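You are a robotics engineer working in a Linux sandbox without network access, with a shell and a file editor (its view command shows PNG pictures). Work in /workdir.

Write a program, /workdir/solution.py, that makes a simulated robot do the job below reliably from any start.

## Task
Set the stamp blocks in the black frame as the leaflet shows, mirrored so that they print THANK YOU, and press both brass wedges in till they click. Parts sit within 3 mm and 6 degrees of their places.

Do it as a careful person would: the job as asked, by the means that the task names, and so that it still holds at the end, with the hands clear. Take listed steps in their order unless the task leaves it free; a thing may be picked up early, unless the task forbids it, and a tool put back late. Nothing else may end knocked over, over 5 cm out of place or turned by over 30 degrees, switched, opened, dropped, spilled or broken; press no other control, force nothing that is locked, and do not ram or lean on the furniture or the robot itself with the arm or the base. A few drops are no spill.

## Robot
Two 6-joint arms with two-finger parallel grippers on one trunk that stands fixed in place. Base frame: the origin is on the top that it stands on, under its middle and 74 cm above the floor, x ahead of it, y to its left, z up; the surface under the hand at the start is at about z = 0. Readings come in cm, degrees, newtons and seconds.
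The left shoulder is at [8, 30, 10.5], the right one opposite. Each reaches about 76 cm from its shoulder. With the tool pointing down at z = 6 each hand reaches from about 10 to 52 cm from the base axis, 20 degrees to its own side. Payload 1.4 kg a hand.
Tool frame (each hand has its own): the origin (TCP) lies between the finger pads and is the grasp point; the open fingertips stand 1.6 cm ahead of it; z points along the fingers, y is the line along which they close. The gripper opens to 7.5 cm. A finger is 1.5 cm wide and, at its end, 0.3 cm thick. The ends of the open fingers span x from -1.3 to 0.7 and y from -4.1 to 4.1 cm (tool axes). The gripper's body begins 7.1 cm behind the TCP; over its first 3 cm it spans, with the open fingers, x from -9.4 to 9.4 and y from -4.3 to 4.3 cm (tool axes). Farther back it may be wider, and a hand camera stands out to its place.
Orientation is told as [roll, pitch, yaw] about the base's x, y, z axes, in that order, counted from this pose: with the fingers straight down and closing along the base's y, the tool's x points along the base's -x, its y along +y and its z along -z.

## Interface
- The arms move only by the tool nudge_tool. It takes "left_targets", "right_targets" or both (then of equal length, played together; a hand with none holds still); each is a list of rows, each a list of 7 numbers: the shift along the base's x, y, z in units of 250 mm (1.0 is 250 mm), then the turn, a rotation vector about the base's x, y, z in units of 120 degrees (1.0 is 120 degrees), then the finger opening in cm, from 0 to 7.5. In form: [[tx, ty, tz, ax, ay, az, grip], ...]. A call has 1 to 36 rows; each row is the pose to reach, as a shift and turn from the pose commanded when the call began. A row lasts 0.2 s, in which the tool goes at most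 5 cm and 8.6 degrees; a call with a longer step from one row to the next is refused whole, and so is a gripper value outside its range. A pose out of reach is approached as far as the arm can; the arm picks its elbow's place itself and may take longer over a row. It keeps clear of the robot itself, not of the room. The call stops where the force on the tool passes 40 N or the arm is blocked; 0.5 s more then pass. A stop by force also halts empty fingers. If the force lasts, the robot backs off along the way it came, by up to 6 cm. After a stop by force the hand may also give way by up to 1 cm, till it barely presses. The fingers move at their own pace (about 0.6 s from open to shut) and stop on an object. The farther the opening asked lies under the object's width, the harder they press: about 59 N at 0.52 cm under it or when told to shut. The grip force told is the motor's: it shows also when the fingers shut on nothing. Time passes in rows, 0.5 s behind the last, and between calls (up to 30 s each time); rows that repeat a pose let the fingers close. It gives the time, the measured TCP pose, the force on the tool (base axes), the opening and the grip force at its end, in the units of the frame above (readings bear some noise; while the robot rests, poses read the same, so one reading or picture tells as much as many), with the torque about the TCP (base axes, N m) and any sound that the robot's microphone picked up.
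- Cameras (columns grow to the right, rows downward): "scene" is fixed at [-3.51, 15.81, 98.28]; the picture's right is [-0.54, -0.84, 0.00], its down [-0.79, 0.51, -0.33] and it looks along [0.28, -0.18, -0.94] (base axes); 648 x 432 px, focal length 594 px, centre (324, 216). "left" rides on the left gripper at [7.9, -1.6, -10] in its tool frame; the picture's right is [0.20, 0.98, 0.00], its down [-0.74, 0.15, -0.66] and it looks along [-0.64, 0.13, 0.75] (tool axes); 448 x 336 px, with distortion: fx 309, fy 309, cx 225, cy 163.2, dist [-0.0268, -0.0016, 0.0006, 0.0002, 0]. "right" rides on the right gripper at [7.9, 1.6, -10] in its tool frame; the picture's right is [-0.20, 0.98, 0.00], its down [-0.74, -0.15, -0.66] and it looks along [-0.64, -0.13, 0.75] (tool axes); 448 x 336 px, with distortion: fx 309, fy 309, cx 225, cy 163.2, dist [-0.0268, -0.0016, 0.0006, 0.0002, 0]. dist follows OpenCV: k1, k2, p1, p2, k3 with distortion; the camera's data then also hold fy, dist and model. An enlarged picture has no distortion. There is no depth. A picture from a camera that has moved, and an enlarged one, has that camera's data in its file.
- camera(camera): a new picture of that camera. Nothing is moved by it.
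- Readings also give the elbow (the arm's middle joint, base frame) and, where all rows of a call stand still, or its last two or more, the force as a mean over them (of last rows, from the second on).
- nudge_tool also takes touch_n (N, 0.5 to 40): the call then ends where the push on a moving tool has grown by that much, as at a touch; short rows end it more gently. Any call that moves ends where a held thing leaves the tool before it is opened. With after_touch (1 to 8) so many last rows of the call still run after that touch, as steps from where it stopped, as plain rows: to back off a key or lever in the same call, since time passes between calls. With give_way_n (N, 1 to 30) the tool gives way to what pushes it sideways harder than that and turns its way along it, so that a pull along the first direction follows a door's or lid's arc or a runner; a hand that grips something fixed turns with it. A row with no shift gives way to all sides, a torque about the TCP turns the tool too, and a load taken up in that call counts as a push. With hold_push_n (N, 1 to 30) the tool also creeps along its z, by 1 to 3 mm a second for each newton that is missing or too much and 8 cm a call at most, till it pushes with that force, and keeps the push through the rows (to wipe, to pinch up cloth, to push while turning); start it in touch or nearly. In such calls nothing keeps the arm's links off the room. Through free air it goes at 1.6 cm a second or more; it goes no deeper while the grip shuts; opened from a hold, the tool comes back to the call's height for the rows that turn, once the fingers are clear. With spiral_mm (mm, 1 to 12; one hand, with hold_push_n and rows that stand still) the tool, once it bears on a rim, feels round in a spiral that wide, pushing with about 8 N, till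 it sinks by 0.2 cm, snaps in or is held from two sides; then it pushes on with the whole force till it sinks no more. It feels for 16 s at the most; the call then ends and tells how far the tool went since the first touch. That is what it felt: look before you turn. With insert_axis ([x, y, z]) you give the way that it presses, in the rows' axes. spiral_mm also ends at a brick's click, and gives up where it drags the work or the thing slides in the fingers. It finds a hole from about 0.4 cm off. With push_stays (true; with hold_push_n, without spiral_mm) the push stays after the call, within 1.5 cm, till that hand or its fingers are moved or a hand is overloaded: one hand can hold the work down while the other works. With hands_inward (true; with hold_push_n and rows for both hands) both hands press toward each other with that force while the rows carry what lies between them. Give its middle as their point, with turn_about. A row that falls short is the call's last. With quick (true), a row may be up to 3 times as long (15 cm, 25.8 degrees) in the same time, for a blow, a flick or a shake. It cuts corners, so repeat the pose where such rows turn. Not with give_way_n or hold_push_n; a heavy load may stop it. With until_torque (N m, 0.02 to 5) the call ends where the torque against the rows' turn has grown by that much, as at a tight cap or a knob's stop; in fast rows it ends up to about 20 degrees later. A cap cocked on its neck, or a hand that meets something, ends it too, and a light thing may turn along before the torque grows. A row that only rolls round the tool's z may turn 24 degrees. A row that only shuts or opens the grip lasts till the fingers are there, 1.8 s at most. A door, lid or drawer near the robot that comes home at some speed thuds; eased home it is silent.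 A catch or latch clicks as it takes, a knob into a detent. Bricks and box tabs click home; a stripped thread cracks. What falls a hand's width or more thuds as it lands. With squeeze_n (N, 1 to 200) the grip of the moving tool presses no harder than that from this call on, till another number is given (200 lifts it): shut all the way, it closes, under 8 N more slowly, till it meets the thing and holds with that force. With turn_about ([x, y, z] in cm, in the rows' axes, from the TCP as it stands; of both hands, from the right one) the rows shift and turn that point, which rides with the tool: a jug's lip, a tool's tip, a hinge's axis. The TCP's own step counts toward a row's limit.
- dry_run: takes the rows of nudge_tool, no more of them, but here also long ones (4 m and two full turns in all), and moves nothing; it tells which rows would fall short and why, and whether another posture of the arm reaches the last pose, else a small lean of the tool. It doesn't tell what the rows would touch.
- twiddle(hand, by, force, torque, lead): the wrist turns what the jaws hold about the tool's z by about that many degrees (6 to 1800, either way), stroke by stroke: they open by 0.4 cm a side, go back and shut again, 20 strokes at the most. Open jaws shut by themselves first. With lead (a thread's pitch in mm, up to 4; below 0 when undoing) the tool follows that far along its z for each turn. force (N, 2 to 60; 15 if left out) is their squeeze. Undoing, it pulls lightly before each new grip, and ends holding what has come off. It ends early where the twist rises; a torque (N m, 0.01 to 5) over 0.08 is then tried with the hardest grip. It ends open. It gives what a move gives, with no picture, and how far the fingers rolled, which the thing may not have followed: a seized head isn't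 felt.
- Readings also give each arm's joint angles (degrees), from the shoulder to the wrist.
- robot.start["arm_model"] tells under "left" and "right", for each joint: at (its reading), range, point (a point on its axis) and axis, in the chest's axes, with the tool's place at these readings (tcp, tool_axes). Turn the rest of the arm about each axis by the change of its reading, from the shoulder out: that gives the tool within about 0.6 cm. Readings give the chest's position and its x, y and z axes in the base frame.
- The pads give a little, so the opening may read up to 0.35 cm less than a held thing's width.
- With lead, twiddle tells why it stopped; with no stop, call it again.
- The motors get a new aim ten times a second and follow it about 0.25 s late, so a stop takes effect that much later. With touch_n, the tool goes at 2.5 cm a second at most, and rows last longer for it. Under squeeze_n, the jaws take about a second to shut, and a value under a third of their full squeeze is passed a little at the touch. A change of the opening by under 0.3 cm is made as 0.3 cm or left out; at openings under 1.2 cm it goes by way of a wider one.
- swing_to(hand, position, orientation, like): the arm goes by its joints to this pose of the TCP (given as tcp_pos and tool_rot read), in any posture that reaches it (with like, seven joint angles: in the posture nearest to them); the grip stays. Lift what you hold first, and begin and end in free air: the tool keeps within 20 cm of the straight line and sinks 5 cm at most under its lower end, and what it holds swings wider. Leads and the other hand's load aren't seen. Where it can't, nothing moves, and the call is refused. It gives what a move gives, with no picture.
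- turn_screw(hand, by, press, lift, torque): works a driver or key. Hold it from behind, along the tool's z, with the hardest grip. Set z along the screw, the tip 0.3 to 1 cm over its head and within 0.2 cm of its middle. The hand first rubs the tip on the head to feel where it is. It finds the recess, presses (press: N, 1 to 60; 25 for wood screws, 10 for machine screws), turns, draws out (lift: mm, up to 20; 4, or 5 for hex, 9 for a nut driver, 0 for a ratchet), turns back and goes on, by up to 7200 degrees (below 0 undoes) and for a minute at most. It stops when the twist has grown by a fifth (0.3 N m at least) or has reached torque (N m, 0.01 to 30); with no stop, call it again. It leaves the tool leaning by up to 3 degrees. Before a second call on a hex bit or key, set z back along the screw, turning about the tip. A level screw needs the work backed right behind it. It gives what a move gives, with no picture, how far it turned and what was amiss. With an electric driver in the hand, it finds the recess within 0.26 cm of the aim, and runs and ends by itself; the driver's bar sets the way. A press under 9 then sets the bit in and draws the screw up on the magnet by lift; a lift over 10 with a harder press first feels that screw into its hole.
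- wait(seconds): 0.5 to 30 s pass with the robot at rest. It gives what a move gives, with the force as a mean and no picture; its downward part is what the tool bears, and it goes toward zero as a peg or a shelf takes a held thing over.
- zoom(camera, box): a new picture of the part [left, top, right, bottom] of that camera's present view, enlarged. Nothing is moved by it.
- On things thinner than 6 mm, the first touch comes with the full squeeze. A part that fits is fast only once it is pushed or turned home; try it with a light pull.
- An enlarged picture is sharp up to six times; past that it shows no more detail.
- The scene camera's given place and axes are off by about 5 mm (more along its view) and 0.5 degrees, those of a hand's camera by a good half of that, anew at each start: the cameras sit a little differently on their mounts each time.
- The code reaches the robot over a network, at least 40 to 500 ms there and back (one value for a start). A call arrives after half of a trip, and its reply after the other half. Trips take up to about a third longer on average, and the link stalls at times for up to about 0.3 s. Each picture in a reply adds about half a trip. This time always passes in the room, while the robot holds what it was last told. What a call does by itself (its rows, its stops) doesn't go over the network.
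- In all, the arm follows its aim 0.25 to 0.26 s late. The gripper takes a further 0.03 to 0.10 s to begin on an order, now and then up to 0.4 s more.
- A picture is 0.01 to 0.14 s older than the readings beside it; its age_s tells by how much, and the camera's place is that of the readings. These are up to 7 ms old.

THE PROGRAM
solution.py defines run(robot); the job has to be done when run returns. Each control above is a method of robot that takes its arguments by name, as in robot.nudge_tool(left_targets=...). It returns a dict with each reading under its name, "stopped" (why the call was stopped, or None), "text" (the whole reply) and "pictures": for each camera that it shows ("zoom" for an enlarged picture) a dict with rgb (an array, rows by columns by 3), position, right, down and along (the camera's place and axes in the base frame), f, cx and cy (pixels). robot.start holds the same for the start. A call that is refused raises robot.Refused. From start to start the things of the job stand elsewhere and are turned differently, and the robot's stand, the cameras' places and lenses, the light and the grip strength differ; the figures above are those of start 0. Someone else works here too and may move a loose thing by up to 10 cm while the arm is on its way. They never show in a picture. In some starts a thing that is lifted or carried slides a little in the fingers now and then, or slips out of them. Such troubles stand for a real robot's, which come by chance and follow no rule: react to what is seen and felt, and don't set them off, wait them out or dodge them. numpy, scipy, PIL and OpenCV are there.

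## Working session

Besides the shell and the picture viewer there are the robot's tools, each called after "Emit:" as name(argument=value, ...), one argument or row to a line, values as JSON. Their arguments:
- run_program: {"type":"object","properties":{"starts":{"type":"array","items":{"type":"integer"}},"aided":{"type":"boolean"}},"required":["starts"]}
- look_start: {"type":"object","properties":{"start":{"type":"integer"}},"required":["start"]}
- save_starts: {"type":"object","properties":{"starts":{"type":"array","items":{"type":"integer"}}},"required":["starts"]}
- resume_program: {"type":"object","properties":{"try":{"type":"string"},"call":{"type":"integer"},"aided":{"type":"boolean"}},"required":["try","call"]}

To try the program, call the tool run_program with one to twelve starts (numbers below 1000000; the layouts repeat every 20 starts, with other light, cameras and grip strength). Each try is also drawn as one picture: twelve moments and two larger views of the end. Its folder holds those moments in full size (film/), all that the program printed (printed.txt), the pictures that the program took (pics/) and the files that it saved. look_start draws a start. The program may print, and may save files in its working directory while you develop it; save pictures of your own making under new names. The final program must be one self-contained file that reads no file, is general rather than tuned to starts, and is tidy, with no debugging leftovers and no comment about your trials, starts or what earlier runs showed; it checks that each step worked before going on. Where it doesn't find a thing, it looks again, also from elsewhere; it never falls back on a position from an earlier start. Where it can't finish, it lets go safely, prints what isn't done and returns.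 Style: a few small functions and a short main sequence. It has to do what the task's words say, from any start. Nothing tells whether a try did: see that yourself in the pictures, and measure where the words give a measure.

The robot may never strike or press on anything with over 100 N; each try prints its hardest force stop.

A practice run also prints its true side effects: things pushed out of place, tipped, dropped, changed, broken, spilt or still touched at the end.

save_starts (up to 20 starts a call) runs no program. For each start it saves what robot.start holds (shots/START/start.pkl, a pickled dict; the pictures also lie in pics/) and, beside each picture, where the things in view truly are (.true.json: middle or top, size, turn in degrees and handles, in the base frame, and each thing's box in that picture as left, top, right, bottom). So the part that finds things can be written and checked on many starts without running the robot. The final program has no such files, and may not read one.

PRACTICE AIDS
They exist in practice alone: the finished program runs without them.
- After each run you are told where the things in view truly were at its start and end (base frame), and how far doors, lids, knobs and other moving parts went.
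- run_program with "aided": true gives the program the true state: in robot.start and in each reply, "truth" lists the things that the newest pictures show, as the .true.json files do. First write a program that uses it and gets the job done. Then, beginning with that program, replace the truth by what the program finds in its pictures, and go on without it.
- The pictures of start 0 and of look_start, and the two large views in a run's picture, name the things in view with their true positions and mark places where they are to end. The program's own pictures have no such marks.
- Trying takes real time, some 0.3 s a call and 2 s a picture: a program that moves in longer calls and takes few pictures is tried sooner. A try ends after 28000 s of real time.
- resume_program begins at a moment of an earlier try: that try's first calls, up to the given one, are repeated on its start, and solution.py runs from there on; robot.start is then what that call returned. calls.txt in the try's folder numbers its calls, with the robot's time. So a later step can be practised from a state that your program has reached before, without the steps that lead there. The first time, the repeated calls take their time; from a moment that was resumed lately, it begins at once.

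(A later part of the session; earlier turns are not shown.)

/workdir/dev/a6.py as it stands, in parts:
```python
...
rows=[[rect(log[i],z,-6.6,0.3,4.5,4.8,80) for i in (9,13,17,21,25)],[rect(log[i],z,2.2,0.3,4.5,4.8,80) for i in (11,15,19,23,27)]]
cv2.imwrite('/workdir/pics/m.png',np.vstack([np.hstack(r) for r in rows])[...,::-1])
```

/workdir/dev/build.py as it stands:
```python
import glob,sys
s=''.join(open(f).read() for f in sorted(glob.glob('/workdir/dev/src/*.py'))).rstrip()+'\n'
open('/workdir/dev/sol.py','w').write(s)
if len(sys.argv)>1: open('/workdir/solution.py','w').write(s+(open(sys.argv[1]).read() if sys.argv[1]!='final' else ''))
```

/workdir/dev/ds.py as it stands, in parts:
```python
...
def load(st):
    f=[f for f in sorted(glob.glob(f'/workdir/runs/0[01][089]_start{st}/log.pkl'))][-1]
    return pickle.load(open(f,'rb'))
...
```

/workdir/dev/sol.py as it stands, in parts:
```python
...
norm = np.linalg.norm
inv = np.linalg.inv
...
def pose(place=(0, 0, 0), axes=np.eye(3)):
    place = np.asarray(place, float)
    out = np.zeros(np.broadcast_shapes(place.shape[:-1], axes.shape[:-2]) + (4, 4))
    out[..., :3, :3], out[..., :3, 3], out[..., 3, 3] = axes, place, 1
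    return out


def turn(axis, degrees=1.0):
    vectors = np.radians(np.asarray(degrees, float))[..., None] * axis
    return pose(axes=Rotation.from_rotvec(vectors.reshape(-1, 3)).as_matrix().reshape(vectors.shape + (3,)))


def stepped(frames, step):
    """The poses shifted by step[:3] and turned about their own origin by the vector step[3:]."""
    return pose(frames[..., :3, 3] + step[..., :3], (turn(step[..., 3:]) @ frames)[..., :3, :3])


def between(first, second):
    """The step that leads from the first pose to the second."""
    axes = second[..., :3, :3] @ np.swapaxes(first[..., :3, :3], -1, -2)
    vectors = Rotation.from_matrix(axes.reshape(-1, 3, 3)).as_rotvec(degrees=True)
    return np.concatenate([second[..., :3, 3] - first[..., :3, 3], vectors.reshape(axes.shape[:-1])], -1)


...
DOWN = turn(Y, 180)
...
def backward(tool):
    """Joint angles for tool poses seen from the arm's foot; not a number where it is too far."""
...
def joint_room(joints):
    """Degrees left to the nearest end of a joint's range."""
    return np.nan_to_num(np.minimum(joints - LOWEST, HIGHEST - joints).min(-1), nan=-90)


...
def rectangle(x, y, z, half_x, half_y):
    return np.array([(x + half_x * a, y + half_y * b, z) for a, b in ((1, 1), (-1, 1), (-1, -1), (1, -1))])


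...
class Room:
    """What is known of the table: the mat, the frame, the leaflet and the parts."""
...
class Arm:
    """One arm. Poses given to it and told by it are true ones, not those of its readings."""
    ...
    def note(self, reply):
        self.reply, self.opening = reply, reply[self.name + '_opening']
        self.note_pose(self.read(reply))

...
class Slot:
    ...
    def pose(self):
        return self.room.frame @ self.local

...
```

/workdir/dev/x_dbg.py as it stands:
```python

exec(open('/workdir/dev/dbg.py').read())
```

```bash
cd /workdir; ls runs | tail -8; grep -n "fill\|seat\| at \|see_load\|STOP\|TROUBLE\|frame" runs/012_start1/dbg.txt | cut -c1-190 | sed -n 1,130p
```

```text
010_start17
010_start18
010_start19
010_start6
011_start0
012_start0
012_start1
012_start7
31:  76   118  ==== fill K cpu 25
43:  91   147    see_load [0.66 0.38] change [-0.12 -0.   -0.14 -0.04 -1.48  0.04] err [0.14 0.01 0.07] yaw -0/0.0 tilt 2/1
55: 106   172   seat left lean -0
56: 107   177    at [ 0.41  0.02  4.47  0.22 -0.73  0.78] short [ 0.03 -0.01 -0.68] F [-0.8 -1.6 -0.4] 22
57: 108   177    frame True [30.99 -0.97  1.6 ] err [-0.01  0.03  0.  ] yaw -90/-90.0 tilt 0/0
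58: 109   177    see_load [0.77 0.48] change [-0.05 -0.09 -0.03  0.17  1.74 -0.09] err [-0.01 -0.03  0.04] yaw -89/-89.0 tilt 1/1
59: 110   180    at [ 0.25 -0.03  1.08  7.14  0.63 -0.39] short [0.19 0.03 0.54] F [ 1.6  0.7 -0.3] 8
60: 111   181    at [ 0.47 -0.05  1.55  8.06 -0.05  0.01] short [-0.03  0.05  0.05] F [ 1.   1.2 -0.1] 2
61: 112   182    at [ 0.44 -0.04  1.02  8.16 -0.16  0.01] short [ 0.    0.05 -0.12] F [0.7 1.4 0.8] 2
62: 113   183    at [ 0.44 -0.19  0.9   8.07 -0.16 -0.09] short [ 0.02 -0.27 -0.01] F [1.1 1.6 0.1] 2
63: 114   185    at [ 0.54 -0.13  0.67  3.83 -0.08  0.34] short [-0.09  0.01 -0.32] F [-0.6 -2.  -0.3] 5
64: 115   186    at [ 0.47 -0.05  0.05  0.48 -0.14 -0.14] short [-0.02  0.06 -0.01] F [-1.1 -0.9  0.8] 4
65: 116   187    at [-0.12 -0.05  0.03 -0.74 -0.03  0.09] short [-0.04  0.03  0.03] F [-3.9 -4.3 -1. ] 2
66: 117   188    at [-0.01 -0.04  0.06 -0.3   0.12 -0.18] short [-0.01  0.02 -0.02] F [0.2 1.  0.8] 2
68: 119   192  ==== fill N cpu 29
77: 131   212   seat right lean 15
78: 132   216    at [ 10.68   3.09   3.98  -3.52  -4.26 -64.53] short [-0.18 -0.02 -0.44] F [ 1.1 -0.8 -1.4] 16
79: 133   220    at [ 0.46  0.06  3.73 -0.15 -0.5  -0.23] short [ 0.01 -0.07  0.03] F [ 1.3 -1.8 -0.5] 16
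80: 134   220    frame True [31.   -1.02  1.6 ] err [ 0.   -0.02  0.  ] yaw -90/-90.0 tilt 0/0
81: 135   220    see_load [0.88 0.59] change [ 0.15 -0.09 -0.19  0.14  2.53 -0.12] err [-0.08 -0.02  0.12] yaw -90/-90.0 tilt 3/1
82: 136   223    at [ 0.05 -0.03  1.39  7.38 -0.06  0.46] short [ 0.41 -0.    0.19] F [-0.9  1.3 -0.8] 8
83: 137   224    at [ 0.38  0.    1.58  7.94 -0.06  0.26] short [0.1  0.02 0.01] F [-0.5  1.9 -0.1] 2
84: 138   225    at [ 0.52 -0.08  0.9   8.23  0.23  0.07] short [-0.05  0.09  0.02] F [-0.4  0.3 -0.1] 2
85: 139   226    at [ 0.49 -0.2   1.06  8.4   0.02 -0.34] short [-0.03 -0.25 -0.17] F [-1.7  1.9  1.1] 2
86: 140   228    at [ 0.38 -0.05  0.48  3.75  0.15  0.04] short [ 0.07 -0.09 -0.12] F [-0.4 -0.2  0.1] 6
87: 141   229    at [ 0.5  -0.01  0.13  0.13  0.07 -0.21] short [-0.06  0.01 -0.08] F [ 1.5 -1.7 -0.4] 4
88: 142   231    at [ 0.14 -0.04  0.13 -0.56 -0.31 -0.05] short [-0.33 -0.03 -0.08] F [ 1.3 -1.6 -0.1] 3
89: 143   232    at [ 0.14 -0.04  0.13 -0.13 -0.51  0.01] short [-0.1   0.06 -0.12] F [ 3.1  -0.49  0.8 ] 2
91: 145   235  ==== fill A cpu 31
101: 161   267    see_load [0.78 0.41] change [-0.16 -0.1  -0.05  0.2  -1.23 -0.18] err [-0.01 -0.07  0.02] yaw -60/-60.0 tilt 2/1
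114: 184   305   seat right lean 15
115: 185   308    at [0.12 0.05 4.66 0.98 0.77 0.24] short [ 0.29 -0.04 -0.85] F [-0.2  0.3  0.6] 9
116: 186   308    frame True [31.   -1.03  1.6 ] err [ 0.   -0.03 -0.  ] yaw -90/-90.0 tilt 0/0
117: 187   308    see_load [0.64 0.54] change [-0.06 -0.05 -0.01  0.1   1.89 -0.1 ] err [-0.06  0.01  0.09] yaw -90/-89.0 tilt 2/1
118: 188   310    at [ 0.59  0.23  1.03  7.14 -0.51 -0.49] short [-0.1  -0.24  0.54] F [-1.4  1.7 -0.7] 7
119: 189   312    at [ 0.41  0.06  1.69  8.29  0.11 -0.12] short [ 0.04 -0.05 -0.09] F [-4.59  4.51  1.1 ] 2
120: 190   313    at [ 0.55 -0.05  1.59  8.1  -0.17 -0.06] short [-0.06  0.07 -0.02] F [ 0.   0.3 -0.4] 2
121: 191   314    at [ 0.55 -0.03  1.6   8.11 -0.17 -0.04] short [-0.07  0.04 -0.02] F [-0.6 -0.3 -0.6] 2
122: 192   315    at [ 0.39  0.06  1.68  8.11  0.18 -0.13] short [ 0.08 -0.06 -0.1 ] F [ 1.1 -1.6  0.1] 2
123: 193   316    at [0.43 0.08 1.28 8.13 0.13 0.17] short [ 0.01 -0.09 -0.36] F [-0.4 -0.2  1.8] 3
124: 194   317    at [ 0.46 -0.14  0.65  8.21  0.04  0.2 ] short [ 0.   -0.3   0.25] F [-0.6  1.5  0.4] 2
125: 195   319    at [ 0.38 -0.08  0.5   4.07 -0.   -0.29] short [ 0.07 -0.04 -0.14] F [ 1.5 -1.4 -1.2] 6
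126: 196   321    at [ 0.37 -0.03  0.09 -0.11  0.34  0.04] short [ 0.08  0.03 -0.04] F [-0.4  0.2 -0.3] 5
127: 197   322    at [ 0.18 -0.07  0.03 -0.54 -0.34  0.07] short [-0.37  0.    0.02] F [ 4.69 -5.01 -1.  ] 2
128: 198   323    at [ 0.04 -0.04  0.06 -0.28 -0.16 -0.15] short [-0.01  0.04 -0.03] F [-1.2  0.8  1.2] 2
130: 200   326  ==== fill H cpu 35
139: 212   346   seat left lean -0
140: 213   349    at [ 0.49  0.08  4.2   0.36 -0.68  0.6 ] short [-0.02 -0.07 -0.41] F [-2.1 -1.5 -1.1] 12
141: 214   349    frame True [31.01 -1.02  1.6 ] err [ 0.01 -0.02 -0.  ] yaw -90/-90.0 tilt 0/0
142: 215   349    see_load [0.99 0.52] change [ 0.05 -0.08  0.1   0.24  3.46 -0.08] err [ 0.08 -0.08 -0.09] yaw -89/-89.0 tilt 3/1
143: 216   352    at [ 0.18 -0.1   1.12  7.36  0.48 -0.17] short [0.25 0.09 0.5 ] F [5.87 5.24 0.8 ] 8
144: 217   353    at [ 0.33  0.05  1.48  8.04  0.19 -0.19] short [ 0.11 -0.05  0.13] F [ 1.89  1.31 -0.2 ] 2
145: 218   354    at [ 0.43 -0.05  1.62  7.98  0.11  0.07] short [ 0.01  0.05 -0.04] F [ 0.4  0.3 -1. ] 2
146: 219   355    at [ 0.55  0.02  1.25  8.18 -0.21  0.11] short [-0.1  -0.   -0.36] F [0.9  0.61 0.5 ] 2
147: 220   356    at [ 0.51 -0.19  0.66  8.19 -0.11  0.1 ] short [-0.05 -0.26  0.24] F [1.78 2.91 0.1 ] 2
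148: 221   358    at [ 0.61 -0.34  0.95  3.57 -0.76  0.02] short [-0.14  0.21 -0.62] F [-1.29 -1.81  0.3 ] 5
149: 222   359    at [ 0.58 -0.24  0.84  0.16 -0.7  -0.27] short [-0.11  0.24 -0.81] F [-3.98 -3.63  2.2 ] 4
150: 223   361    at [ 0.55 -0.19  0.8   0.06 -0.51 -0.19] short [-0.09  0.21 -0.77] F [-0.69 -1.8   7.1 ] 3
151: 224   362    at [ 0.55 -0.14  0.74 -0.13 -0.21 -0.02] short [-0.09  0.15 -0.71] F [-1.28 -2.51  8.5 ] 3
152: 225   363    at [ 0.53 -0.13  0.7   0.06 -0.31  0.27] short [-0.07  0.13 -0.68] F [ 1.81 -0.99 13.5 ] 2
153: 226   364    at [ 0.56 -0.1   0.63  0.23 -0.49  0.2 ] short [-0.1   0.11 -0.62] F [ 2.41 -1.28 14.4 ] 2
154: 227   365    at [ 0.48 -0.04  0.61  0.28 -1.14 -0.24] short [-0.61  0.06 -0.59] F [ 4.41 -1.17 17.9 ] 3
155: 228   367    at [ 0.47 -0.02  0.54  0.12 -0.97 -0.08] short [-0.46  0.03 -0.55] F [ 2.12 -3.29 19.  ] 3
157: 231   372  ==== fill T cpu 36
166: 240   391   seat left lean 0
167: 241   396    at [-12.81   0.81   8.37   0.77  -4.51  85.2 ] short [ 0.01 -0.02 -0.34] F [-1.89 -2.21 -1.4 ] 22
168: 242   401    at [ 0.35  0.04  3.89  0.4  -0.14  0.46] short [ 0.1  -0.04 -0.1 ] F [-2.29 -2.22 -1.9 ] 21
169: 243   401    frame True [31.03 -1.01  1.6 ] err [ 0.03 -0.01 -0.  ] yaw -90/-90.0 tilt 0/0
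170: 244   401    see_load [0.89 0.51] change [-0.04 -0.07  0.02  0.13  2.19 -0.12] err [ 0.02 -0.14 -0.02] yaw -90/-90.0 tilt 2/0
171: 245   404    at [ 0.31 -0.12  1.01  7.1   0.6  -0.54] short [0.13 0.1  0.64] F [2.09 1.22 1.  ] 8
172: 246   405    at [ 0.45  0.03  1.51  7.8  -0.08 -0.05] short [ 0.   -0.04  0.09] F [-0.4 -0.5 -0.1] 2
173: 247   406    at [0.43 0.05 1.65 8.43 0.23 0.15] short [ 0.01 -0.04 -0.06] F [ 1.4   0.21 -0.8 ] 2
174: 248   407    at [ 0.4  -0.04  0.95  8.07  0.14  0.13] short [ 0.03  0.06 -0.04] F [-2.09 -1.82 -0.3 ] 2
175: 249   408    at [ 0.42 -0.27  1.04  8.45 -0.09 -0.11] short [ 0.04 -0.19 -0.14] F [5.67 4.34 1.3 ] 2
176: 250   410    at [ 0.69 -0.36  0.92  3.49 -0.86 -0.02] short [-0.22  0.22 -0.59] F [-2.19 -1.32  1.3 ] 6
177: 251   412    at [ 0.65 -0.22  0.82 -0.03 -0.6  -0.16] short [-0.18  0.21 -0.78] F [-1.39 -1.91  2.1 ] 4
178: 252   413    at [ 0.64 -0.18  0.79 -0.03 -0.6  -0.07] short [-0.18  0.19 -0.78] F [2.29 1.22 7.7 ] 3
179: 253   414    at [ 0.58 -0.13  0.72 -0.03 -0.6   0.03] short [-0.12  0.14 -0.7 ] F [ 2.31 -1.08 11.6 ] 3
180: 254   415    at [ 0.56 -0.13  0.7   0.05 -0.69 -0.05] short [-0.09  0.13 -0.69] F [ 2.1  -0.58 12.5 ] 2
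181: 255   416    at [ 0.54 -0.11  0.65  0.06 -0.43  0.04] short [-0.07  0.12 -0.62] F [ 0.12 -3.   13.1 ] 2
182: 256   418    at [ 0.47 -0.09  0.59  0.58 -1.17 -0.2 ] short [-0.6   0.11 -0.58] F [ 0.13 -4.5  14.7 ] 3
183: 257   419    at [ 0.44 -0.06  0.56  0.5  -1.08 -0.11] short [-0.44  0.06 -0.57] F [-0.27 -4.1  17.5 ] 3
185: 260   424  ==== fill wedge cpu 37
195: 275   458    see_load [0.8  0.54] change [-0.09 -0.   -0.   -0.   -0.33  0.  ] err [-0.06 -0.13  0.13] yaw -180/-180.0 tilt 1/1
208: 299   504    see_load [0.45 0.55] change [-0.05  0.    0.02 -0.01  0.35  0.01] err [ 0.05 -0.06  0.36] yaw -150/-150.0 tilt 0/1
220: 323   545   seat right lean 30
221: 324   550    at [-0.09 -0.29  4.33 -0.96  0.09  0.02] short [ 0.08  0.26 -0.54] F [-0.29 -0.7  -1.1 ] 23
222: 325   550    frame True [31.01 -1.01  1.6 ] err [ 0.01 -0.01 -0.  ] yaw -90/-90.0 tilt 0/0
223: 326   550    see_load [0.85 0.56] change [ 0.   -0.   -0.08  0.03 -0.45 -0.06] err [-0.16 -0.08  0.06] yaw -90/-90.0 tilt 1/1
224: 327   553    at [-0.55  0.66  2.96  9.23  1.87 -0.06] short [ 0.51 -0.65 -1.31] F [1.5 1.1 5.4] 8
225: 328   554    at [-0.6   0.6   2.88  9.75  1.79 -0.04] short [ 0.56 -0.58 -1.24] F [ 1.9 -0.  12.4] 4
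226: 329   556    at [-0.63  0.62  2.84 10.09  2.01  0.05] short [ 0.61 -0.6  -1.19] F [ 2.2 -1.7 15.6] 3
227: 330   557    at [-0.66  0.68  2.7   9.58  1.58 -0.12] short [ 0.67 -0.67 -1.08] F [ 4.29 -3.71 19.  ] 4
228: 331   558    at [-0.66  0.64  2.39  9.52  1.78  0.13] short [ 0.65 -0.64 -0.74] F [ 4.09 -3.81 21.8 ] 3
229: 332   560    at [-0.6   0.55  2.15  9.27  1.65 -0.21] short [ 0.58 -0.53 -1.17] F [ 6.69 -3.71 27.8 ] 4
230: 333   561    at [-0.7   0.62  2.06  9.44  1.94 -0.22] short [ 0.67 -0.6  -1.07] F [ 8.09 -6.62 32.4 ] 3
231: 334   562    STOPPED stopped in row 3 (right hand): the force on the tool passed its limit at 41 N (the readings are from after the stop); the commanded pose is now the measured one
232: 334   562    at [-1.44  1.01  3.16 10.47  4.5  -0.13] short [ 1.34 -1.06 -2.14] F [-0.  -0.8  0.9] 3
233: 334   562    TROUBLE in reach the hand was stopped
```

```bash
cd /workdir; ls runs/012_start7 | grep -v '^d0' ; head -c 1500 runs/012_start7/calls.txt; echo; wc runs/012_start7/calls.txt; python3 - <<'E'
import pickle
s,l=pickle.load(open('runs/005_start0/log.pkl','rb'))
print(l[1].keys()); print(l[1]['r']['text'] if isinstance(l[1]['r'],dict) and 'text' in l[1]['r'] else l[1]['r']); print(l[1]['cmd'], l[1]['q'])
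E
```

```text
calls.txt
dbg.txt
film
film.png
pics
printed.txt
solution.py
views.pkl
1 2.7 s nudge_tool
2 5.2 s nudge_tool
3 5.4 s camera
4 8.8 s nudge_tool
5 9.0 s zoom
6 9.6 s zoom
7 10.2 s zoom
8 10.7 s zoom
9 11.2 s zoom
10 11.8 s zoom
11 15.7 s nudge_tool
12 15.9 s zoom
13 16.6 s zoom
14 20.0 s nudge_tool
15 20.2 s zoom
16 20.9 s zoom
17 25.2 s nudge_tool
18 25.4 s zoom
19 25.7 s zoom
20 26.7 s zoom
21 27.4 s zoom
22 30.4 s nudge_tool
23 30.5 s zoom
24 31.3 s zoom
25 35.4 s nudge_tool
26 38.5 s nudge_tool
27 38.7 s zoom
28 43.1 s nudge_tool
29 46.8 s nudge_tool
30 47.0 s zoom
31 47.7 s zoom
32 48.3 s zoom
33 48.9 s zoom
34 49.5 s zoom
35 53.8 s nudge_tool
36 54.0 s zoom
37 54.7 s zoom
38 58.8 s nudge_tool
39 59.0 s zoom
40 59.7 s zoom
41 64.6 s nudge_tool
42 64.8 s zoom
43 65.2 s zoom
44 65.8 s zoom
45 70.8 s nudge_tool
46 71.0 s zoom
47 74.5 s nudge_tool
48 79.6 s nudge_tool
49 79.8 s zoom
50 84.2 s nudge_tool
51 84.4 s zoom
52 85.0 s zoom
53 90.0 s nudge_tool
54 90.2 s zoom
55 90.8 s zoom
56 94.0 s nudge_tool
57 94.2 s zoom
58 97.8 s nudge_tool
59 98.0 s zoom
60 103.2 s nudge_tool
61 107.7 s nudge_tool
62 107.9 s zoom
63 108.7 s zoom
64 115.8 s nudge_tool
65 116.0 s zoom
66 116.6 s zoom
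67 117.1 s zoom
68 117.7 s zoom
69 118.2 s zoom
70 118.8 s zoom
71 119.3 s zoom
72 120.9 s nudge_tool
73 122.4 s nudge_tool
74 123.9 s nudge_tool
75 125.0 s nudge_tool
76 127.0 s nudge_tool
77 132.4 s nudge_tool
78 132.6 s zoom
79 133.0 s zoom
80 135.2 s nudge_tool
81 136.3 s nudge_tool
82 137.4 s nudge_tool
83 138.5 s nudge_tool
84 139.6 s nudge_tool
85 140.7 s nudge_t
  689  2756 14501 runs/012_start7/calls.txt
dict_keys(['hand', 'cmd', 'q', 'r', 'ws', 'pic', 'grip'])
time_s: 11.8
left_tcp_pos: [27.95, 5.37, 7.25]
left_tool_rot: [4.6, -2.9, -136.3]
left_contact_force: [-1.2, 1.1, 0.3]
left_moment: [0.01, -0.06, -0.06]
left_opening: 2.02
left_gripper_force: 0.1
left_joint angles: [54.7, 10.1, 0.0, 105.3, 59.6, 87.8, -81.3]
left_elbow: [9.8, 24.6, 36.51]
right_tcp_pos: [39.89, -29.64, 11.91]
right_tool_rot: [0.4, 1.7, 0.1]
right_contact_force: [0.2, 0.0, 0.1]
right_moment: [0.0, 0.03, 0.0]
right_opening: 7.5
right_gripper_force: 0.1
right_joint angles: [0.4, 26.6, 0.0, 73.3, 81.7, 89.6, 0.3]
right_elbow: [19.81, -29.9, 34.1]
left joints allow a turn about the tool's z of: [30.0, -210.0]
chest position: [0.0, -0.0, 10.49]
chest axes: [[1.0, 0.0, 0.0], [0.0, 1.0, 0.0], [0.0, 0.0, 1.0]]
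[[ 7.18541542e-01  6.95397865e-01  1.09480995e-02  2.79099964e+01]
 [ 6.93230156e-01 -7.14857888e-01 -9.17068735e-02  5.45947685e+00]
 [-5.59464288e-02  7.34847510e-02 -9.95725860e-01  7.17471354e+00]
 [ 0.00000000e+00  0.00000000e+00  0.00000000e+00  1.00000000e+00]] [ 54.5391641   10.2590513  105.20246155  59.88698723  87.45545059
 -81.25941814]
```

```bash
cd /workdir; cat > dev/x_fric.py <<'E'


import pickle
def run(robot):
    rng = np.random.default_rng(int(robot.start['left_tcp_pos'][2] * 100))
    room = Room(pose([28, 0, .6]))
    arms = [Arm(robot, name, room) for name in ('left', 'right')]
    log = []
    cmd = [a.reading.copy() for a in arms]
    def go(targets, n, rep):
        rows = {}
        paths = []
        for i, a in enumerate(arms):
            step = between(cmd[i], targets[i])
            sh = np.r_[np.sin(np.linspace(0, np.pi / 2, n + 1)[1:]) ** 2, np.ones(rep)]
            st = sh[:, None] * step
            rows[a.name + '_targets'] = np.c_[st / np.repeat([25, 120], 3), np.full(len(st), 7.5)].tolist()
            paths.append(stepped(cmd[i], st))
        r = robot.nudge_tool(**rows)
        for i, a in enumerate(arms):
            cmd[i] = paths[i][-1]; a.note(r)
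        log.append(dict(paths=paths, read=[a.reading for a in arms], t=r['time_s'], stopped=r['stopped'], n=n, rep=rep, F=[r[a.name + '_contact_force'] for a in arms], text=r['text']))
        pickle.dump(dict(start=[robot.start[a.name + '_tcp_pos'] for a in arms], feet=[a.foot for a in arms], log=log), open('fric.pkl', 'wb'))
    for k in range(5):
        base = []
        for a in arms:
            while True:
                T = pose([rng.uniform(22, 38), a.side * rng.uniform(16, 30), rng.uniform(9, 11)]) @ turn(Z, rng.uniform(-50, 30) * a.side) @ turn(Y, rng.uniform(-30, 20)) @ DOWN
                if joint_room(backward(inv(a.foot) @ T)) > 10: break
            base.append(T)
        n = int(max(max(norm(between(c, b)[:3]) / 4, norm(between(c, b)[3:]) / 7) for c, b in zip(cmd, base)) * 1.6) + 2
        go(base, n, 1)
        for j in range(14):
            size = rng.choice([.2, .5, 1, 2])
            rot = rng.choice([0, 0, 4])
            T = []
            for c, b in zip(cmd, base):
                d = rng.normal(size=3) * size * (np.array([0, 0, 1]) if j % 3 == 0 else 1) - .3 * between(b, c)[:3] * (size > .4)
                T.append(stepped(c, np.r_[d.clip(-2.5, 2.5), rng.normal(size=3) * rot - .4 * between(b, c)[3:] * (rot > 0)]))
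                T[-1][2, 3] = max(T[-1][2, 3], 7.5)
            n = int(max(max(norm(between(c, b)[:3]) / 4, norm(between(c, b)[3:]) / 7) for c, b in zip(cmd, T)) * 1.6 / .3) + 1
            go(T, n, int(rng.choice([0, 1, 1, 3])))
            if j == 7: go(list(cmd), 1, 4)
    print(log[-1]['text'])
E
python3 dev/build.py dev/x_fric.py
```

```text
(no output)
```

Emit:
run_program(
  starts=[0,3,8,13,17],
)

```text
start 0: the program ran to its end; ended at 145 s after 80 calls; force stops 0; side effects: none; picture: runs/013_start0/film.png
truly, at the start (base frame, cm): letter block middle [36.7, -5.6, 1.9], turned -54.0 degrees; letter block middle [34.1, 2.4, 1.9], turned -87.0 degrees; letter block middle [43.3, -20.1, 1.3], turned 151.0 degrees; letter block middle [18.1, -0.9, 1.9], turned 25.0 degrees; letter block middle [21.8, 18.0, 1.9], turned -170.0 degrees; flower block middle [27.5, -24.1, 1.9], turned 175.0 degrees; letter block middle [33.0, 9.8, 1.9], turned 106.0 degrees; letter block middle [34.0, -23.9, 1.9], turned -107.0 degrees; letter block middle [18.5, 4.7, 1.9], turned 103.0 degrees; heart block middle [12.7, -16.4, 0.8], turned -3.0 degrees; brass wedge middle [18.1, 13.7, 1.3], turned 66.0 degrees; brass wedge middle [28.5, 22.5, 1.3], turned 24.0 degrees; leaflet middle [55.8, 7.2, 13.3], turned -97.0 degrees; craft mat middle [27.5, -1.0, 0.3], turned -90.0 degrees; stamp frame middle [26.0, -1.0, 1.7], turned -90.0 degrees
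truly, at the end (base frame, cm): letter block middle [36.7, -5.6, 1.9], turned -54.0 degrees; letter block middle [34.1, 2.4, 1.9], turned -87.0 degrees; letter block middle [43.3, -20.1, 1.3], turned 151.0 degrees; letter block middle [18.1, -0.9, 1.9], turned 25.0 degrees; letter block middle [21.8, 18.0, 1.9], turned -170.0 degrees; flower block middle [27.5, -24.1, 1.9], turned 175.0 degrees; letter block middle [33.0, 9.8, 1.9], turned 106.0 degrees; letter block middle [34.0, -23.9, 1.9], turned -107.0 degrees; letter block middle [18.5, 4.7, 1.9], turned 103.0 degrees; heart block middle [12.7, -16.4, 0.8], turned -3.0 degrees; brass wedge middle [18.1, 13.7, 1.3], turned 66.0 degrees; brass wedge middle [28.5, 22.5, 1.3], turned 24.0 degrees; stamp frame middle [26.0, -1.0, 1.7], turned -90.0 degrees; craft mat middle [27.5, -1.0, 0.3], turned -90.0 degrees; leaflet middle [55.8, 7.2, 13.3], turned -97.0 degrees
time_s: 144.8
left_tcp_pos: [32.71, 27.71, 9.65]
left_tool_rot: [11.6, 11.2, -7.8]
left_contact_force: [-2.7, -0.3, -1.5]
left_mean force: [-3.09, 0.23, -1.13]
left_moment: [-0.04, 0.0, 0.01]
left_opening: 7.5
left_gripper_force: 0.1
left_joint angles: [11.1, 19.5, 0.0, 91.9, 80.4, 101.0, 3.3]
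left_elbow: [16.61, 27.89, 35.4]
right_tcp_pos: [28.5, -20.9, 9.63]
right_tool_rot: [0.7, -21.9, -30.0]
right_contact_force: [1.2, 0.8, 0.5]
right_mean force: [1.81, 1.36, 1.09]
right_moment: [-0.02, 0.01, -0.02]
right_opening: 7.5
right_gripper_force: 0.1
right_joint angles: [25.9, -13.1, 0.0, 122.1, 57.6, 107.6, 53.7]
right_elbow: [2.41, -31.7, 36.2]
left joints allow a turn about the tool's z of: [120.0, -120.0]
right joints allow a turn about the tool's z of: [60.0, -190.0]
chest position: [0.0, -0.0, 10.49]
chest axes: [[1.0, 0.0, 0.0], [0.0, 1.0, 0.0], [0.0, 0.0, 1.0]]

start 3: the program ran to its end; ended at 166 s after 80 calls; force stops 0; side effects: none; picture: runs/013_start3/film.png
truly, at the start (base frame, cm): letter block middle [37.2, 8.7, 1.9], turned -63.0 degrees; letter block middle [35.0, -1.0, 1.9], turned 116.0 degrees; letter block middle [38.5, 23.9, 1.9], turned -89.0 degrees; letter block middle [18.0, -6.0, 1.9], turned 35.0 degrees; letter block middle [33.9, 26.9, 1.9], turned 22.0 degrees; flower block middle [25.9, -13.7, 1.9], turned 106.0 degrees; letter block middle [32.9, -7.7, 1.9], turned -47.0 degrees; letter block middle [23.8, -4.8, 1.9], turned 10.0 degrees; heart block middle [22.2, -12.8, 1.9], turned 97.0 degrees; brass wedge middle [16.9, 15.9, 1.3], turned 99.0 degrees; brass wedge middle [20.2, 12.5, 1.3], turned -88.0 degrees; leaflet middle [58.4, 8.3, 13.3], turned -79.0 degrees; craft mat middle [27.5, 4.0, 0.3], turned -90.0 degrees; stamp frame middle [26.0, 4.0, 1.7], turned -90.0 degrees
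truly, at the end (base frame, cm): letter block middle [37.2, 8.7, 1.9], turned -63.0 degrees; letter block middle [35.0, -1.0, 1.9], turned 116.0 degrees; letter block middle [38.5, 23.9, 1.9], turned -89.0 degrees; letter block middle [18.0, -6.0, 1.9], turned 35.0 degrees; letter block middle [33.9, 26.9, 1.9], turned 22.0 degrees; flower block middle [25.9, -13.7, 1.9], turned 106.0 degrees; letter block middle [32.9, -7.7, 1.9], turned -47.0 degrees; letter block middle [23.8, -4.8, 1.9], turned 10.0 degrees; heart block middle [22.2, -12.8, 1.9], turned 97.0 degrees; brass wedge middle [16.9, 15.9, 1.3], turned 99.0 degrees; brass wedge middle [20.2, 12.5, 1.3], turned -88.0 degrees; stamp frame middle [26.0, 4.0, 1.7], turned -90.0 degrees; craft mat middle [27.5, 4.0, 0.3], turned -90.0 degrees; leaflet middle [58.4, 8.3, 13.3], turned -79.0 degrees
time_s: 166.1
left_tcp_pos: [29.23, 29.69, 10.0]
left_tool_rot: [-9.7, 4.5, -14.0]
left_contact_force: [-1.3, -0.6, -0.9]
left_moment: [0.04, 0.04, -0.03]
left_opening: 7.5
left_gripper_force: 0.1
left_joint angles: [-2.1, 7.2, 0.0, 104.2, 75.6, 81.9, -16.1]
left_elbow: [11.3, 30.2, 36.7]
right_tcp_pos: [22.32, -28.22, 11.51]
right_tool_rot: [10.9, -29.6, -21.8]
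right_contact_force: [1.3, 1.3, 1.9]
right_moment: [0.02, 0.01, -0.02]
right_opening: 7.5
right_gripper_force: 0.1
right_joint angles: [2.2, -46.8, 0.0, 137.6, 57.7, 91.4, 20.7]
right_elbow: [-11.2, -30.7, 28.59]
left joints allow a turn about the tool's z of: [100.0, -140.0]
right joints allow a turn about the tool's z of: [90.0, -20.0]
chest position: [0.01, -0.02, 10.49]
chest axes: [[1.0, 0.0, 0.0], [0.0, 1.0, 0.0], [0.0, 0.0, 1.0]]

start 8: the program ran to its end; ended at 158 s after 80 calls; force stops 0; side effects: none; picture: runs/013_start8/film.png
truly, at the start (base frame, cm): letter block middle [34.1, -9.0, 1.9], turned -162.0 degrees; letter block middle [36.8, -16.3, 1.9], turned 163.0 degrees; letter block middle [37.5, -20.0, 1.9], turned 86.0 degrees; letter block middle [29.1, 14.1, 1.9], turned -17.0 degrees; letter block middle [23.1, 14.2, 1.9], turned -87.0 degrees; flower block middle [25.2, -10.6, 1.9], turned -27.0 degrees; letter block middle [36.0, 14.6, 1.9], turned 62.0 degrees; letter block middle [18.6, -6.8, 1.9], turned -44.0 degrees; letter block middle [31.6, -26.6, 0.8], turned 141.0 degrees; heart block middle [27.1, 9.0, 1.9], turned -61.0 degrees; brass wedge middle [14.6, 10.5, 1.0], turned 180.0 degrees; leaflet middle [55.6, -10.7, 13.3], turned -78.0 degrees; craft mat middle [27.5, -1.0, 0.3], turned -90.0 degrees; stamp frame middle [26.0, -1.0, 1.7], turned -90.0 degrees
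truly, at the end (base frame, cm): letter block middle [34.1, -9.0, 1.9], turned -162.0 degrees; letter block middle [36.8, -16.3, 1.9], turned 163.0 degrees; letter block middle [37.5, -20.0, 1.9], turned 86.0 degrees; letter block middle [23.1, 14.2, 1.9], turned -87.0 degrees; flower block middle [25.2, -10.6, 1.9], turned -27.0 degrees; letter block middle [18.6, -6.8, 1.9], turned -44.0 degrees; letter block middle [31.6, -26.6, 0.8], turned 141.0 degrees; heart block middle [27.1, 9.0, 1.9], turned -61.0 degrees; brass wedge middle [14.6, 10.5, 1.0], turned 180.0 degrees; stamp frame middle [26.0, -1.0, 1.7], turned -90.0 degrees; craft mat middle [27.5, -1.0, 0.3], turned -90.0 degrees; leaflet middle [55.6, -10.7, 13.3], turned -78.0 degrees
time_s: 157.8
left_tcp_pos: [35.38, 20.85, 10.59]
left_tool_rot: [-1.0, -26.5, 9.0]
left_contact_force: [0.4, -0.8, 0.4]
left_mean force: [1.12, -1.22, 0.92]
left_moment: [0.0, 0.03, 0.02]
left_opening: 7.5
left_gripper_force: 0.0
left_joint angles: [19.9, -5.6, 0.0, 115.2, 46.3, 101.6, 26.3]
left_elbow: [5.5, 30.19, 36.8]
right_tcp_pos: [28.49, -24.43, 9.64]
right_tool_rot: [11.1, 5.1, 32.2]
right_contact_force: [1.6, -0.5, 1.5]
right_mean force: [2.76, -0.01, 0.92]
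right_moment: [-0.01, 0.03, 0.02]
right_opening: 7.5
right_gripper_force: 0.0
right_joint angles: [11.6, 8.6, 0.0, 103.8, 76.3, 81.4, -20.7]
right_elbow: [11.81, -28.82, 36.6]
left joints allow a turn about the tool's z of: [150.0, -90.0]
right joints allow a turn about the tool's z of: [150.0, -100.0]
chest position: [-0.01, 0.01, 10.51]
chest axes: [[1.0, 0.0, 0.0], [0.0, 1.0, 0.0], [0.0, 0.0, 1.0]]

start 13: the program ran to its end; ended at 175 s after 80 calls; force stops 0; side effects: none; picture: runs/013_start13/film.png
truly, at the start (base frame, cm): letter block middle [40.6, 1.5, 1.9], turned 143.0 degrees; letter block middle [47.8, -15.2, 0.8], turned 84.0 degrees; letter block middle [35.3, -10.5, 1.9], turned 135.0 degrees; letter block middle [34.1, 8.3, 1.9], turned 32.0 degrees; letter block middle [39.1, 27.4, 1.3], turned 72.0 degrees; flower block middle [42.0, -24.9, 1.9], turned 137.0 degrees; letter block middle [46.7, 13.3, 1.3], turned -116.0 degrees; letter block middle [23.3, 11.8, 1.9], turned -10.0 degrees; letter block middle [31.6, -22.1, 1.9], turned -9.0 degrees; heart block middle [28.0, -15.3, 1.9], turned 81.0 degrees; brass wedge middle [29.4, 24.1, 0.9], turned 90.0 degrees; brass wedge middle [23.3, -10.1, 1.3], turned 69.0 degrees; stamp frame middle [31.0, -1.0, 1.7], turned -90.0 degrees; craft mat middle [32.5, -1.0, 0.3], turned -90.0 degrees; leaflet middle [59.6, -0.3, 13.3], turned -91.0 degrees
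truly, at the end (base frame, cm): letter block middle [40.6, 1.5, 1.9], turned 143.0 degrees; letter block middle [47.8, -15.2, 0.8], turned 84.0 degrees; letter block middle [35.3, -10.5, 1.9], turned 135.0 degrees; letter block middle [34.1, 8.3, 1.9], turned 32.0 degrees; letter block middle [44.5, 28.4, 1.3], turned 65.0 degrees; flower block middle [42.0, -24.9, 1.9], turned 137.0 degrees; letter block middle [46.7, 13.3, 1.3], turned -116.0 degrees; letter block middle [23.3, 11.8, 1.9], turned -10.0 degrees; letter block middle [31.6, -22.1, 1.9], turned -9.0 degrees; heart block middle [28.0, -15.3, 1.9], turned 81.0 degrees; brass wedge middle [29.4, 24.1, 0.9], turned 90.0 degrees; brass wedge middle [23.3, -10.1, 1.3], turned 69.0 degrees; stamp frame middle [31.0, -1.0, 1.7], turned -90.0 degrees; craft mat middle [32.5, -1.0, 0.3], turned -90.0 degrees; leaflet middle [59.6, -0.3, 13.3], turned -91.0 degrees
time_s: 174.8
left_tcp_pos: [24.13, 25.54, 9.35]
left_tool_rot: [0.4, -15.9, -38.4]
left_contact_force: [0.8, -0.9, 0.7]
left_moment: [0.06, 0.02, 0.0]
left_opening: 7.51
left_gripper_force: 0.1
left_joint angles: [13.7, -24.0, 0.0, 129.8, 59.5, 83.8, -23.8]
left_elbow: [-2.5, 32.11, 34.59]
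right_tcp_pos: [31.93, -18.57, 10.35]
right_tool_rot: [11.9, -34.6, 38.9]
right_contact_force: [-0.1, 0.7, -0.5]
right_moment: [-0.04, -0.04, -0.03]
right_opening: 7.51
right_gripper_force: 0.0
right_joint angles: [12.4, -13.3, 0.0, 124.7, 41.9, 64.4, -24.0]
right_elbow: [2.0, -30.9, 36.2]
left joints allow a turn about the tool's z of: [100.0, -160.0]
right joints allow a turn about the tool's z of: [150.0, -90.0]
chest position: [-0.0, 0.01, 10.48]
chest axes: [[1.0, 0.0, 0.0], [0.0, 1.0, 0.0], [0.0, 0.0, 1.0]]

start 17: the program ran to its end; ended at 156 s after 80 calls; force stops 0; side effects: none; picture: runs/013_start17/film.png
truly, at the start (base frame, cm): letter block middle [39.3, -6.9, 1.9], turned -173.0 degrees; letter block middle [42.4, -22.6, 1.9], turned 109.0 degrees; letter block middle [31.0, 20.5, 1.9], turned -152.0 degrees; flower block middle [33.1, -24.6, 1.9], turned 21.0 degrees; letter block middle [39.1, 17.3, 1.9], turned -177.0 degrees; letter block middle [22.9, -11.6, 1.9], turned -83.0 degrees; letter block middle [23.5, -18.9, 1.9], turned -29.0 degrees; heart block middle [28.0, -18.6, 1.9], turned 30.0 degrees; brass wedge middle [24.3, 22.3, 1.3], turned 20.0 degrees; brass wedge middle [33.7, -11.7, 1.3], turned -42.0 degrees; stamp frame middle [31.0, -1.0, 1.7], turned -90.0 degrees; craft mat middle [32.5, -1.0, 0.3], turned -90.0 degrees; leaflet middle [59.3, 3.5, 13.3], turned -87.0 degrees
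truly, at the end (base frame, cm): letter block middle [39.3, -6.9, 1.9], turned -173.0 degrees; letter block middle [35.3, 10.7, 1.9], turned -120.0 degrees; letter block middle [42.4, -22.6, 1.9], turned 109.0 degrees; letter block middle [31.0, 20.5, 1.9], turned -152.0 degrees; flower block middle [33.1, -24.6, 1.9], turned 21.0 degrees; letter block middle [39.1, 17.3, 1.9], turned -177.0 degrees; letter block middle [22.9, -11.6, 1.9], turned -83.0 degrees; letter block middle [23.5, -18.9, 1.9], turned -29.0 degrees; heart block middle [28.0, -18.6, 1.9], turned 30.0 degrees; brass wedge middle [24.3, 22.3, 1.3], turned 20.0 degrees; brass wedge middle [33.7, -11.7, 1.3], turned -42.0 degrees; stamp frame middle [31.0, -1.0, 1.7], turned -90.0 degrees; craft mat middle [32.5, -1.0, 0.3], turned -90.0 degrees; leaflet middle [59.3, 3.5, 13.3], turned -87.0 degrees
time_s: 155.7
left_tcp_pos: [27.74, 25.56, 9.43]
left_tool_rot: [-0.9, -11.6, -1.8]
left_contact_force: [-0.6, 0.4, -0.2]
left_moment: [0.03, 0.0, 0.01]
left_opening: 7.51
left_gripper_force: 0.1
left_joint angles: [10.6, -12.0, 0.0, 121.4, 59.0, 90.8, 8.5]
left_elbow: [2.59, 30.6, 36.29]
right_tcp_pos: [27.91, -29.41, 10.78]
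right_tool_rot: [5.2, -27.4, 18.5]
right_contact_force: [-1.2, -0.4, -1.3]
right_moment: [-0.01, 0.0, 0.01]
right_opening: 7.51
right_gripper_force: 0.1
right_joint angles: [-6.1, -25.0, 0.0, 129.0, 52.8, 74.1, -22.7]
right_elbow: [-3.09, -28.99, 34.4]
left joints allow a turn about the tool's z of: [140.0, -110.0]
right joints allow a turn about the tool's z of: [160.0, -100.0]
chest position: [0.0, -0.0, 10.51]
chest axes: [[1.0, 0.0, 0.0], [0.0, 1.0, 0.0], [0.0, 0.0, 1.0]]
```

```bash
cd /workdir; cat > dev/t_fric.py <<'E'
import sys,pickle; sys.path.insert(0,'/workdir/dev')
from sol import *
import matplotlib; matplotlib.use('Agg'); import matplotlib.pyplot as plt
np.set_printoptions(precision=2,suppress=True,linewidth=200)
fig,ax=plt.subplots(4,6,figsize=(20,11))
for row,(s,i) in enumerate([(0,0),(0,1),(3,0),(13,1)]):
    D=pickle.load(open(f'runs/013_start{s}/fric.pkl','rb')); L=D['log']; F=inv(D['feet'][i])
    C=np.array([l['paths'][i][-1] for l in L]); R=np.array([l['read'][i] for l in L])
    off=between(C,R); print(s,i,D['start'][i],'mean off',off.mean(0),'sd',off.std(0))
    qc=backward(F@C); q=backward(F@R)
    dq=np.diff(qc,axis=0)
    for j in range(6):
        ax[row,j].scatter(dq[:,j].clip(-5,5),(qc-q)[1:,j],c=np.arange(len(dq))//16,s=14); ax[row,j].grid()
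plt.tight_layout(); plt.savefig('pics/m.png',dpi=70)
E
python3 dev/t_fric.py
```

```text
Traceback (most recent call last):
  File "/workdir/dev/t_fric.py", line 3, in <module>
    import matplotlib; matplotlib.use('Agg'); import matplotlib.pyplot as plt
    ^^^^^^^^^^^^^^^^^
ModuleNotFoundError: No module named 'matplotlib'
```

View /workdir/pics/m.png

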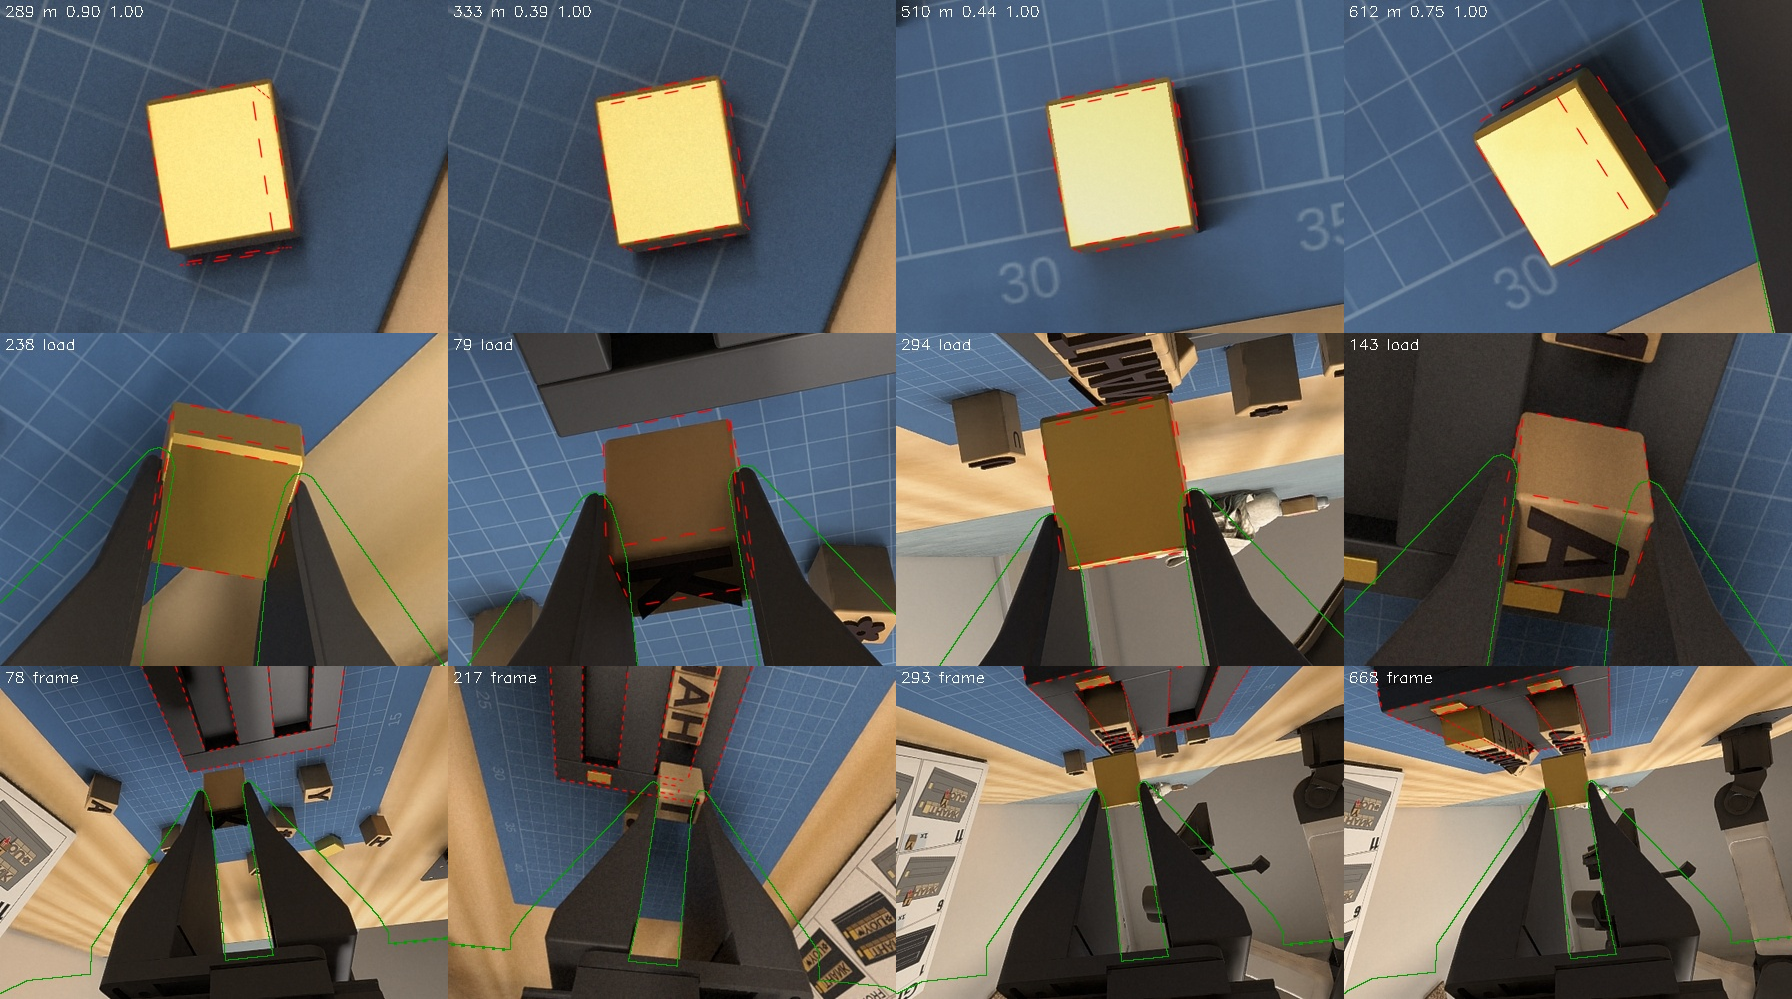

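```bash
cd /workdir; cat > dev/plot.py <<'E'
import numpy as np, cv2
def panel(x,y,c=None,xr=None,yr=None,size=(260,200),title=''):
    im=np.full((size[1],size[0],3),255,np.uint8); x=np.array(x); y=np.array(y)
    xr=xr or (x.min(),x.max()); yr=yr or (y.min(),y.max())
    P=lambda a,b:(int((a-xr[0])/(xr[1]-xr[0]+1e-9)*(size[0]-10)+5),int((yr[1]-b)/(yr[1]-yr[0]+1e-9)*(size[1]-10)+5))
    cv2.line(im,P(xr[0],0),P(xr[1],0),(200,200,200)); cv2.line(im,P(0,yr[0]),P(0,yr[1]),(200,200,200))
    cols=[(255,0,0),(0,160,0),(0,0,255),(200,0,200),(0,150,200),(0,0,0)]
    for k,(a,b) in enumerate(zip(x,y)):
        if np.isfinite(a+b): cv2.circle(im,P(a,b),2,cols[0 if c is None else int(c[k])%6],-1)
    cv2.putText(im,'%s y %.2f..%.2f'%(title,*yr),(4,12),0,.4,(0,0,0)); cv2.rectangle(im,(0,0),(size[0]-1,size[1]-1),(0,0,0))
    return im
def grid(rows,f='/workdir/pics/m.png'): cv2.imwrite(f,np.vstack([np.hstack(r) for r in rows]))
E
cat > dev/t_fric.py <<'E'
import sys,pickle; sys.path.insert(0,'/workdir/dev')
from sol import *; from plot import *
np.set_printoptions(precision=2,suppress=True,linewidth=200)
rows=[]
for row,(s,i) in enumerate([(0,0),(0,1),(3,0),(13,1)]):
    D=pickle.load(open(f'runs/013_start{s}/fric.pkl','rb')); L=D['log']; F=inv(D['feet'][i])
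    C=np.array([l['paths'][i][-1] for l in L]); R=np.array([l['read'][i] for l in L])
    off=between(C,R); print(s,i,D['start'][i],'mean off',off.mean(0),'sd',off.std(0))
    qc=backward(F@C); q=backward(F@R)
    dq=np.diff(qc,axis=0)
    rows.append([panel(dq[:,j].clip(-5,5),(qc-q)[1:,j],np.arange(1,len(dq)+1)//16,title='J%d'%(j+1)) for j in range(6)])
grid(rows)
E
python3 dev/t_fric.py
```

```text
0 0 [39.85, 29.62, 11.21] mean off [-0.04 -0.01 -0.02 -0.09  0.1   0.06] sd [0.12 0.09 0.12 0.29 0.32 0.19]
0 1 [39.89, -29.66, 11.91] mean off [-0.02 -0.   -0.05  0.08  0.02  0.02] sd [0.11 0.08 0.12 0.24 0.27 0.17]
3 0 [39.92, 29.62, 10.94] mean off [-0.02  0.03 -0.02  0.03  0.09 -0.05] sd [0.09 0.08 0.12 0.26 0.32 0.29]
13 1 [39.88, -29.67, 11.89] mean off [-0.04 -0.01  0.51  0.86 -0.86  0.06] sd [0.11 0.09 0.29 1.09 1.13 0.21]
```

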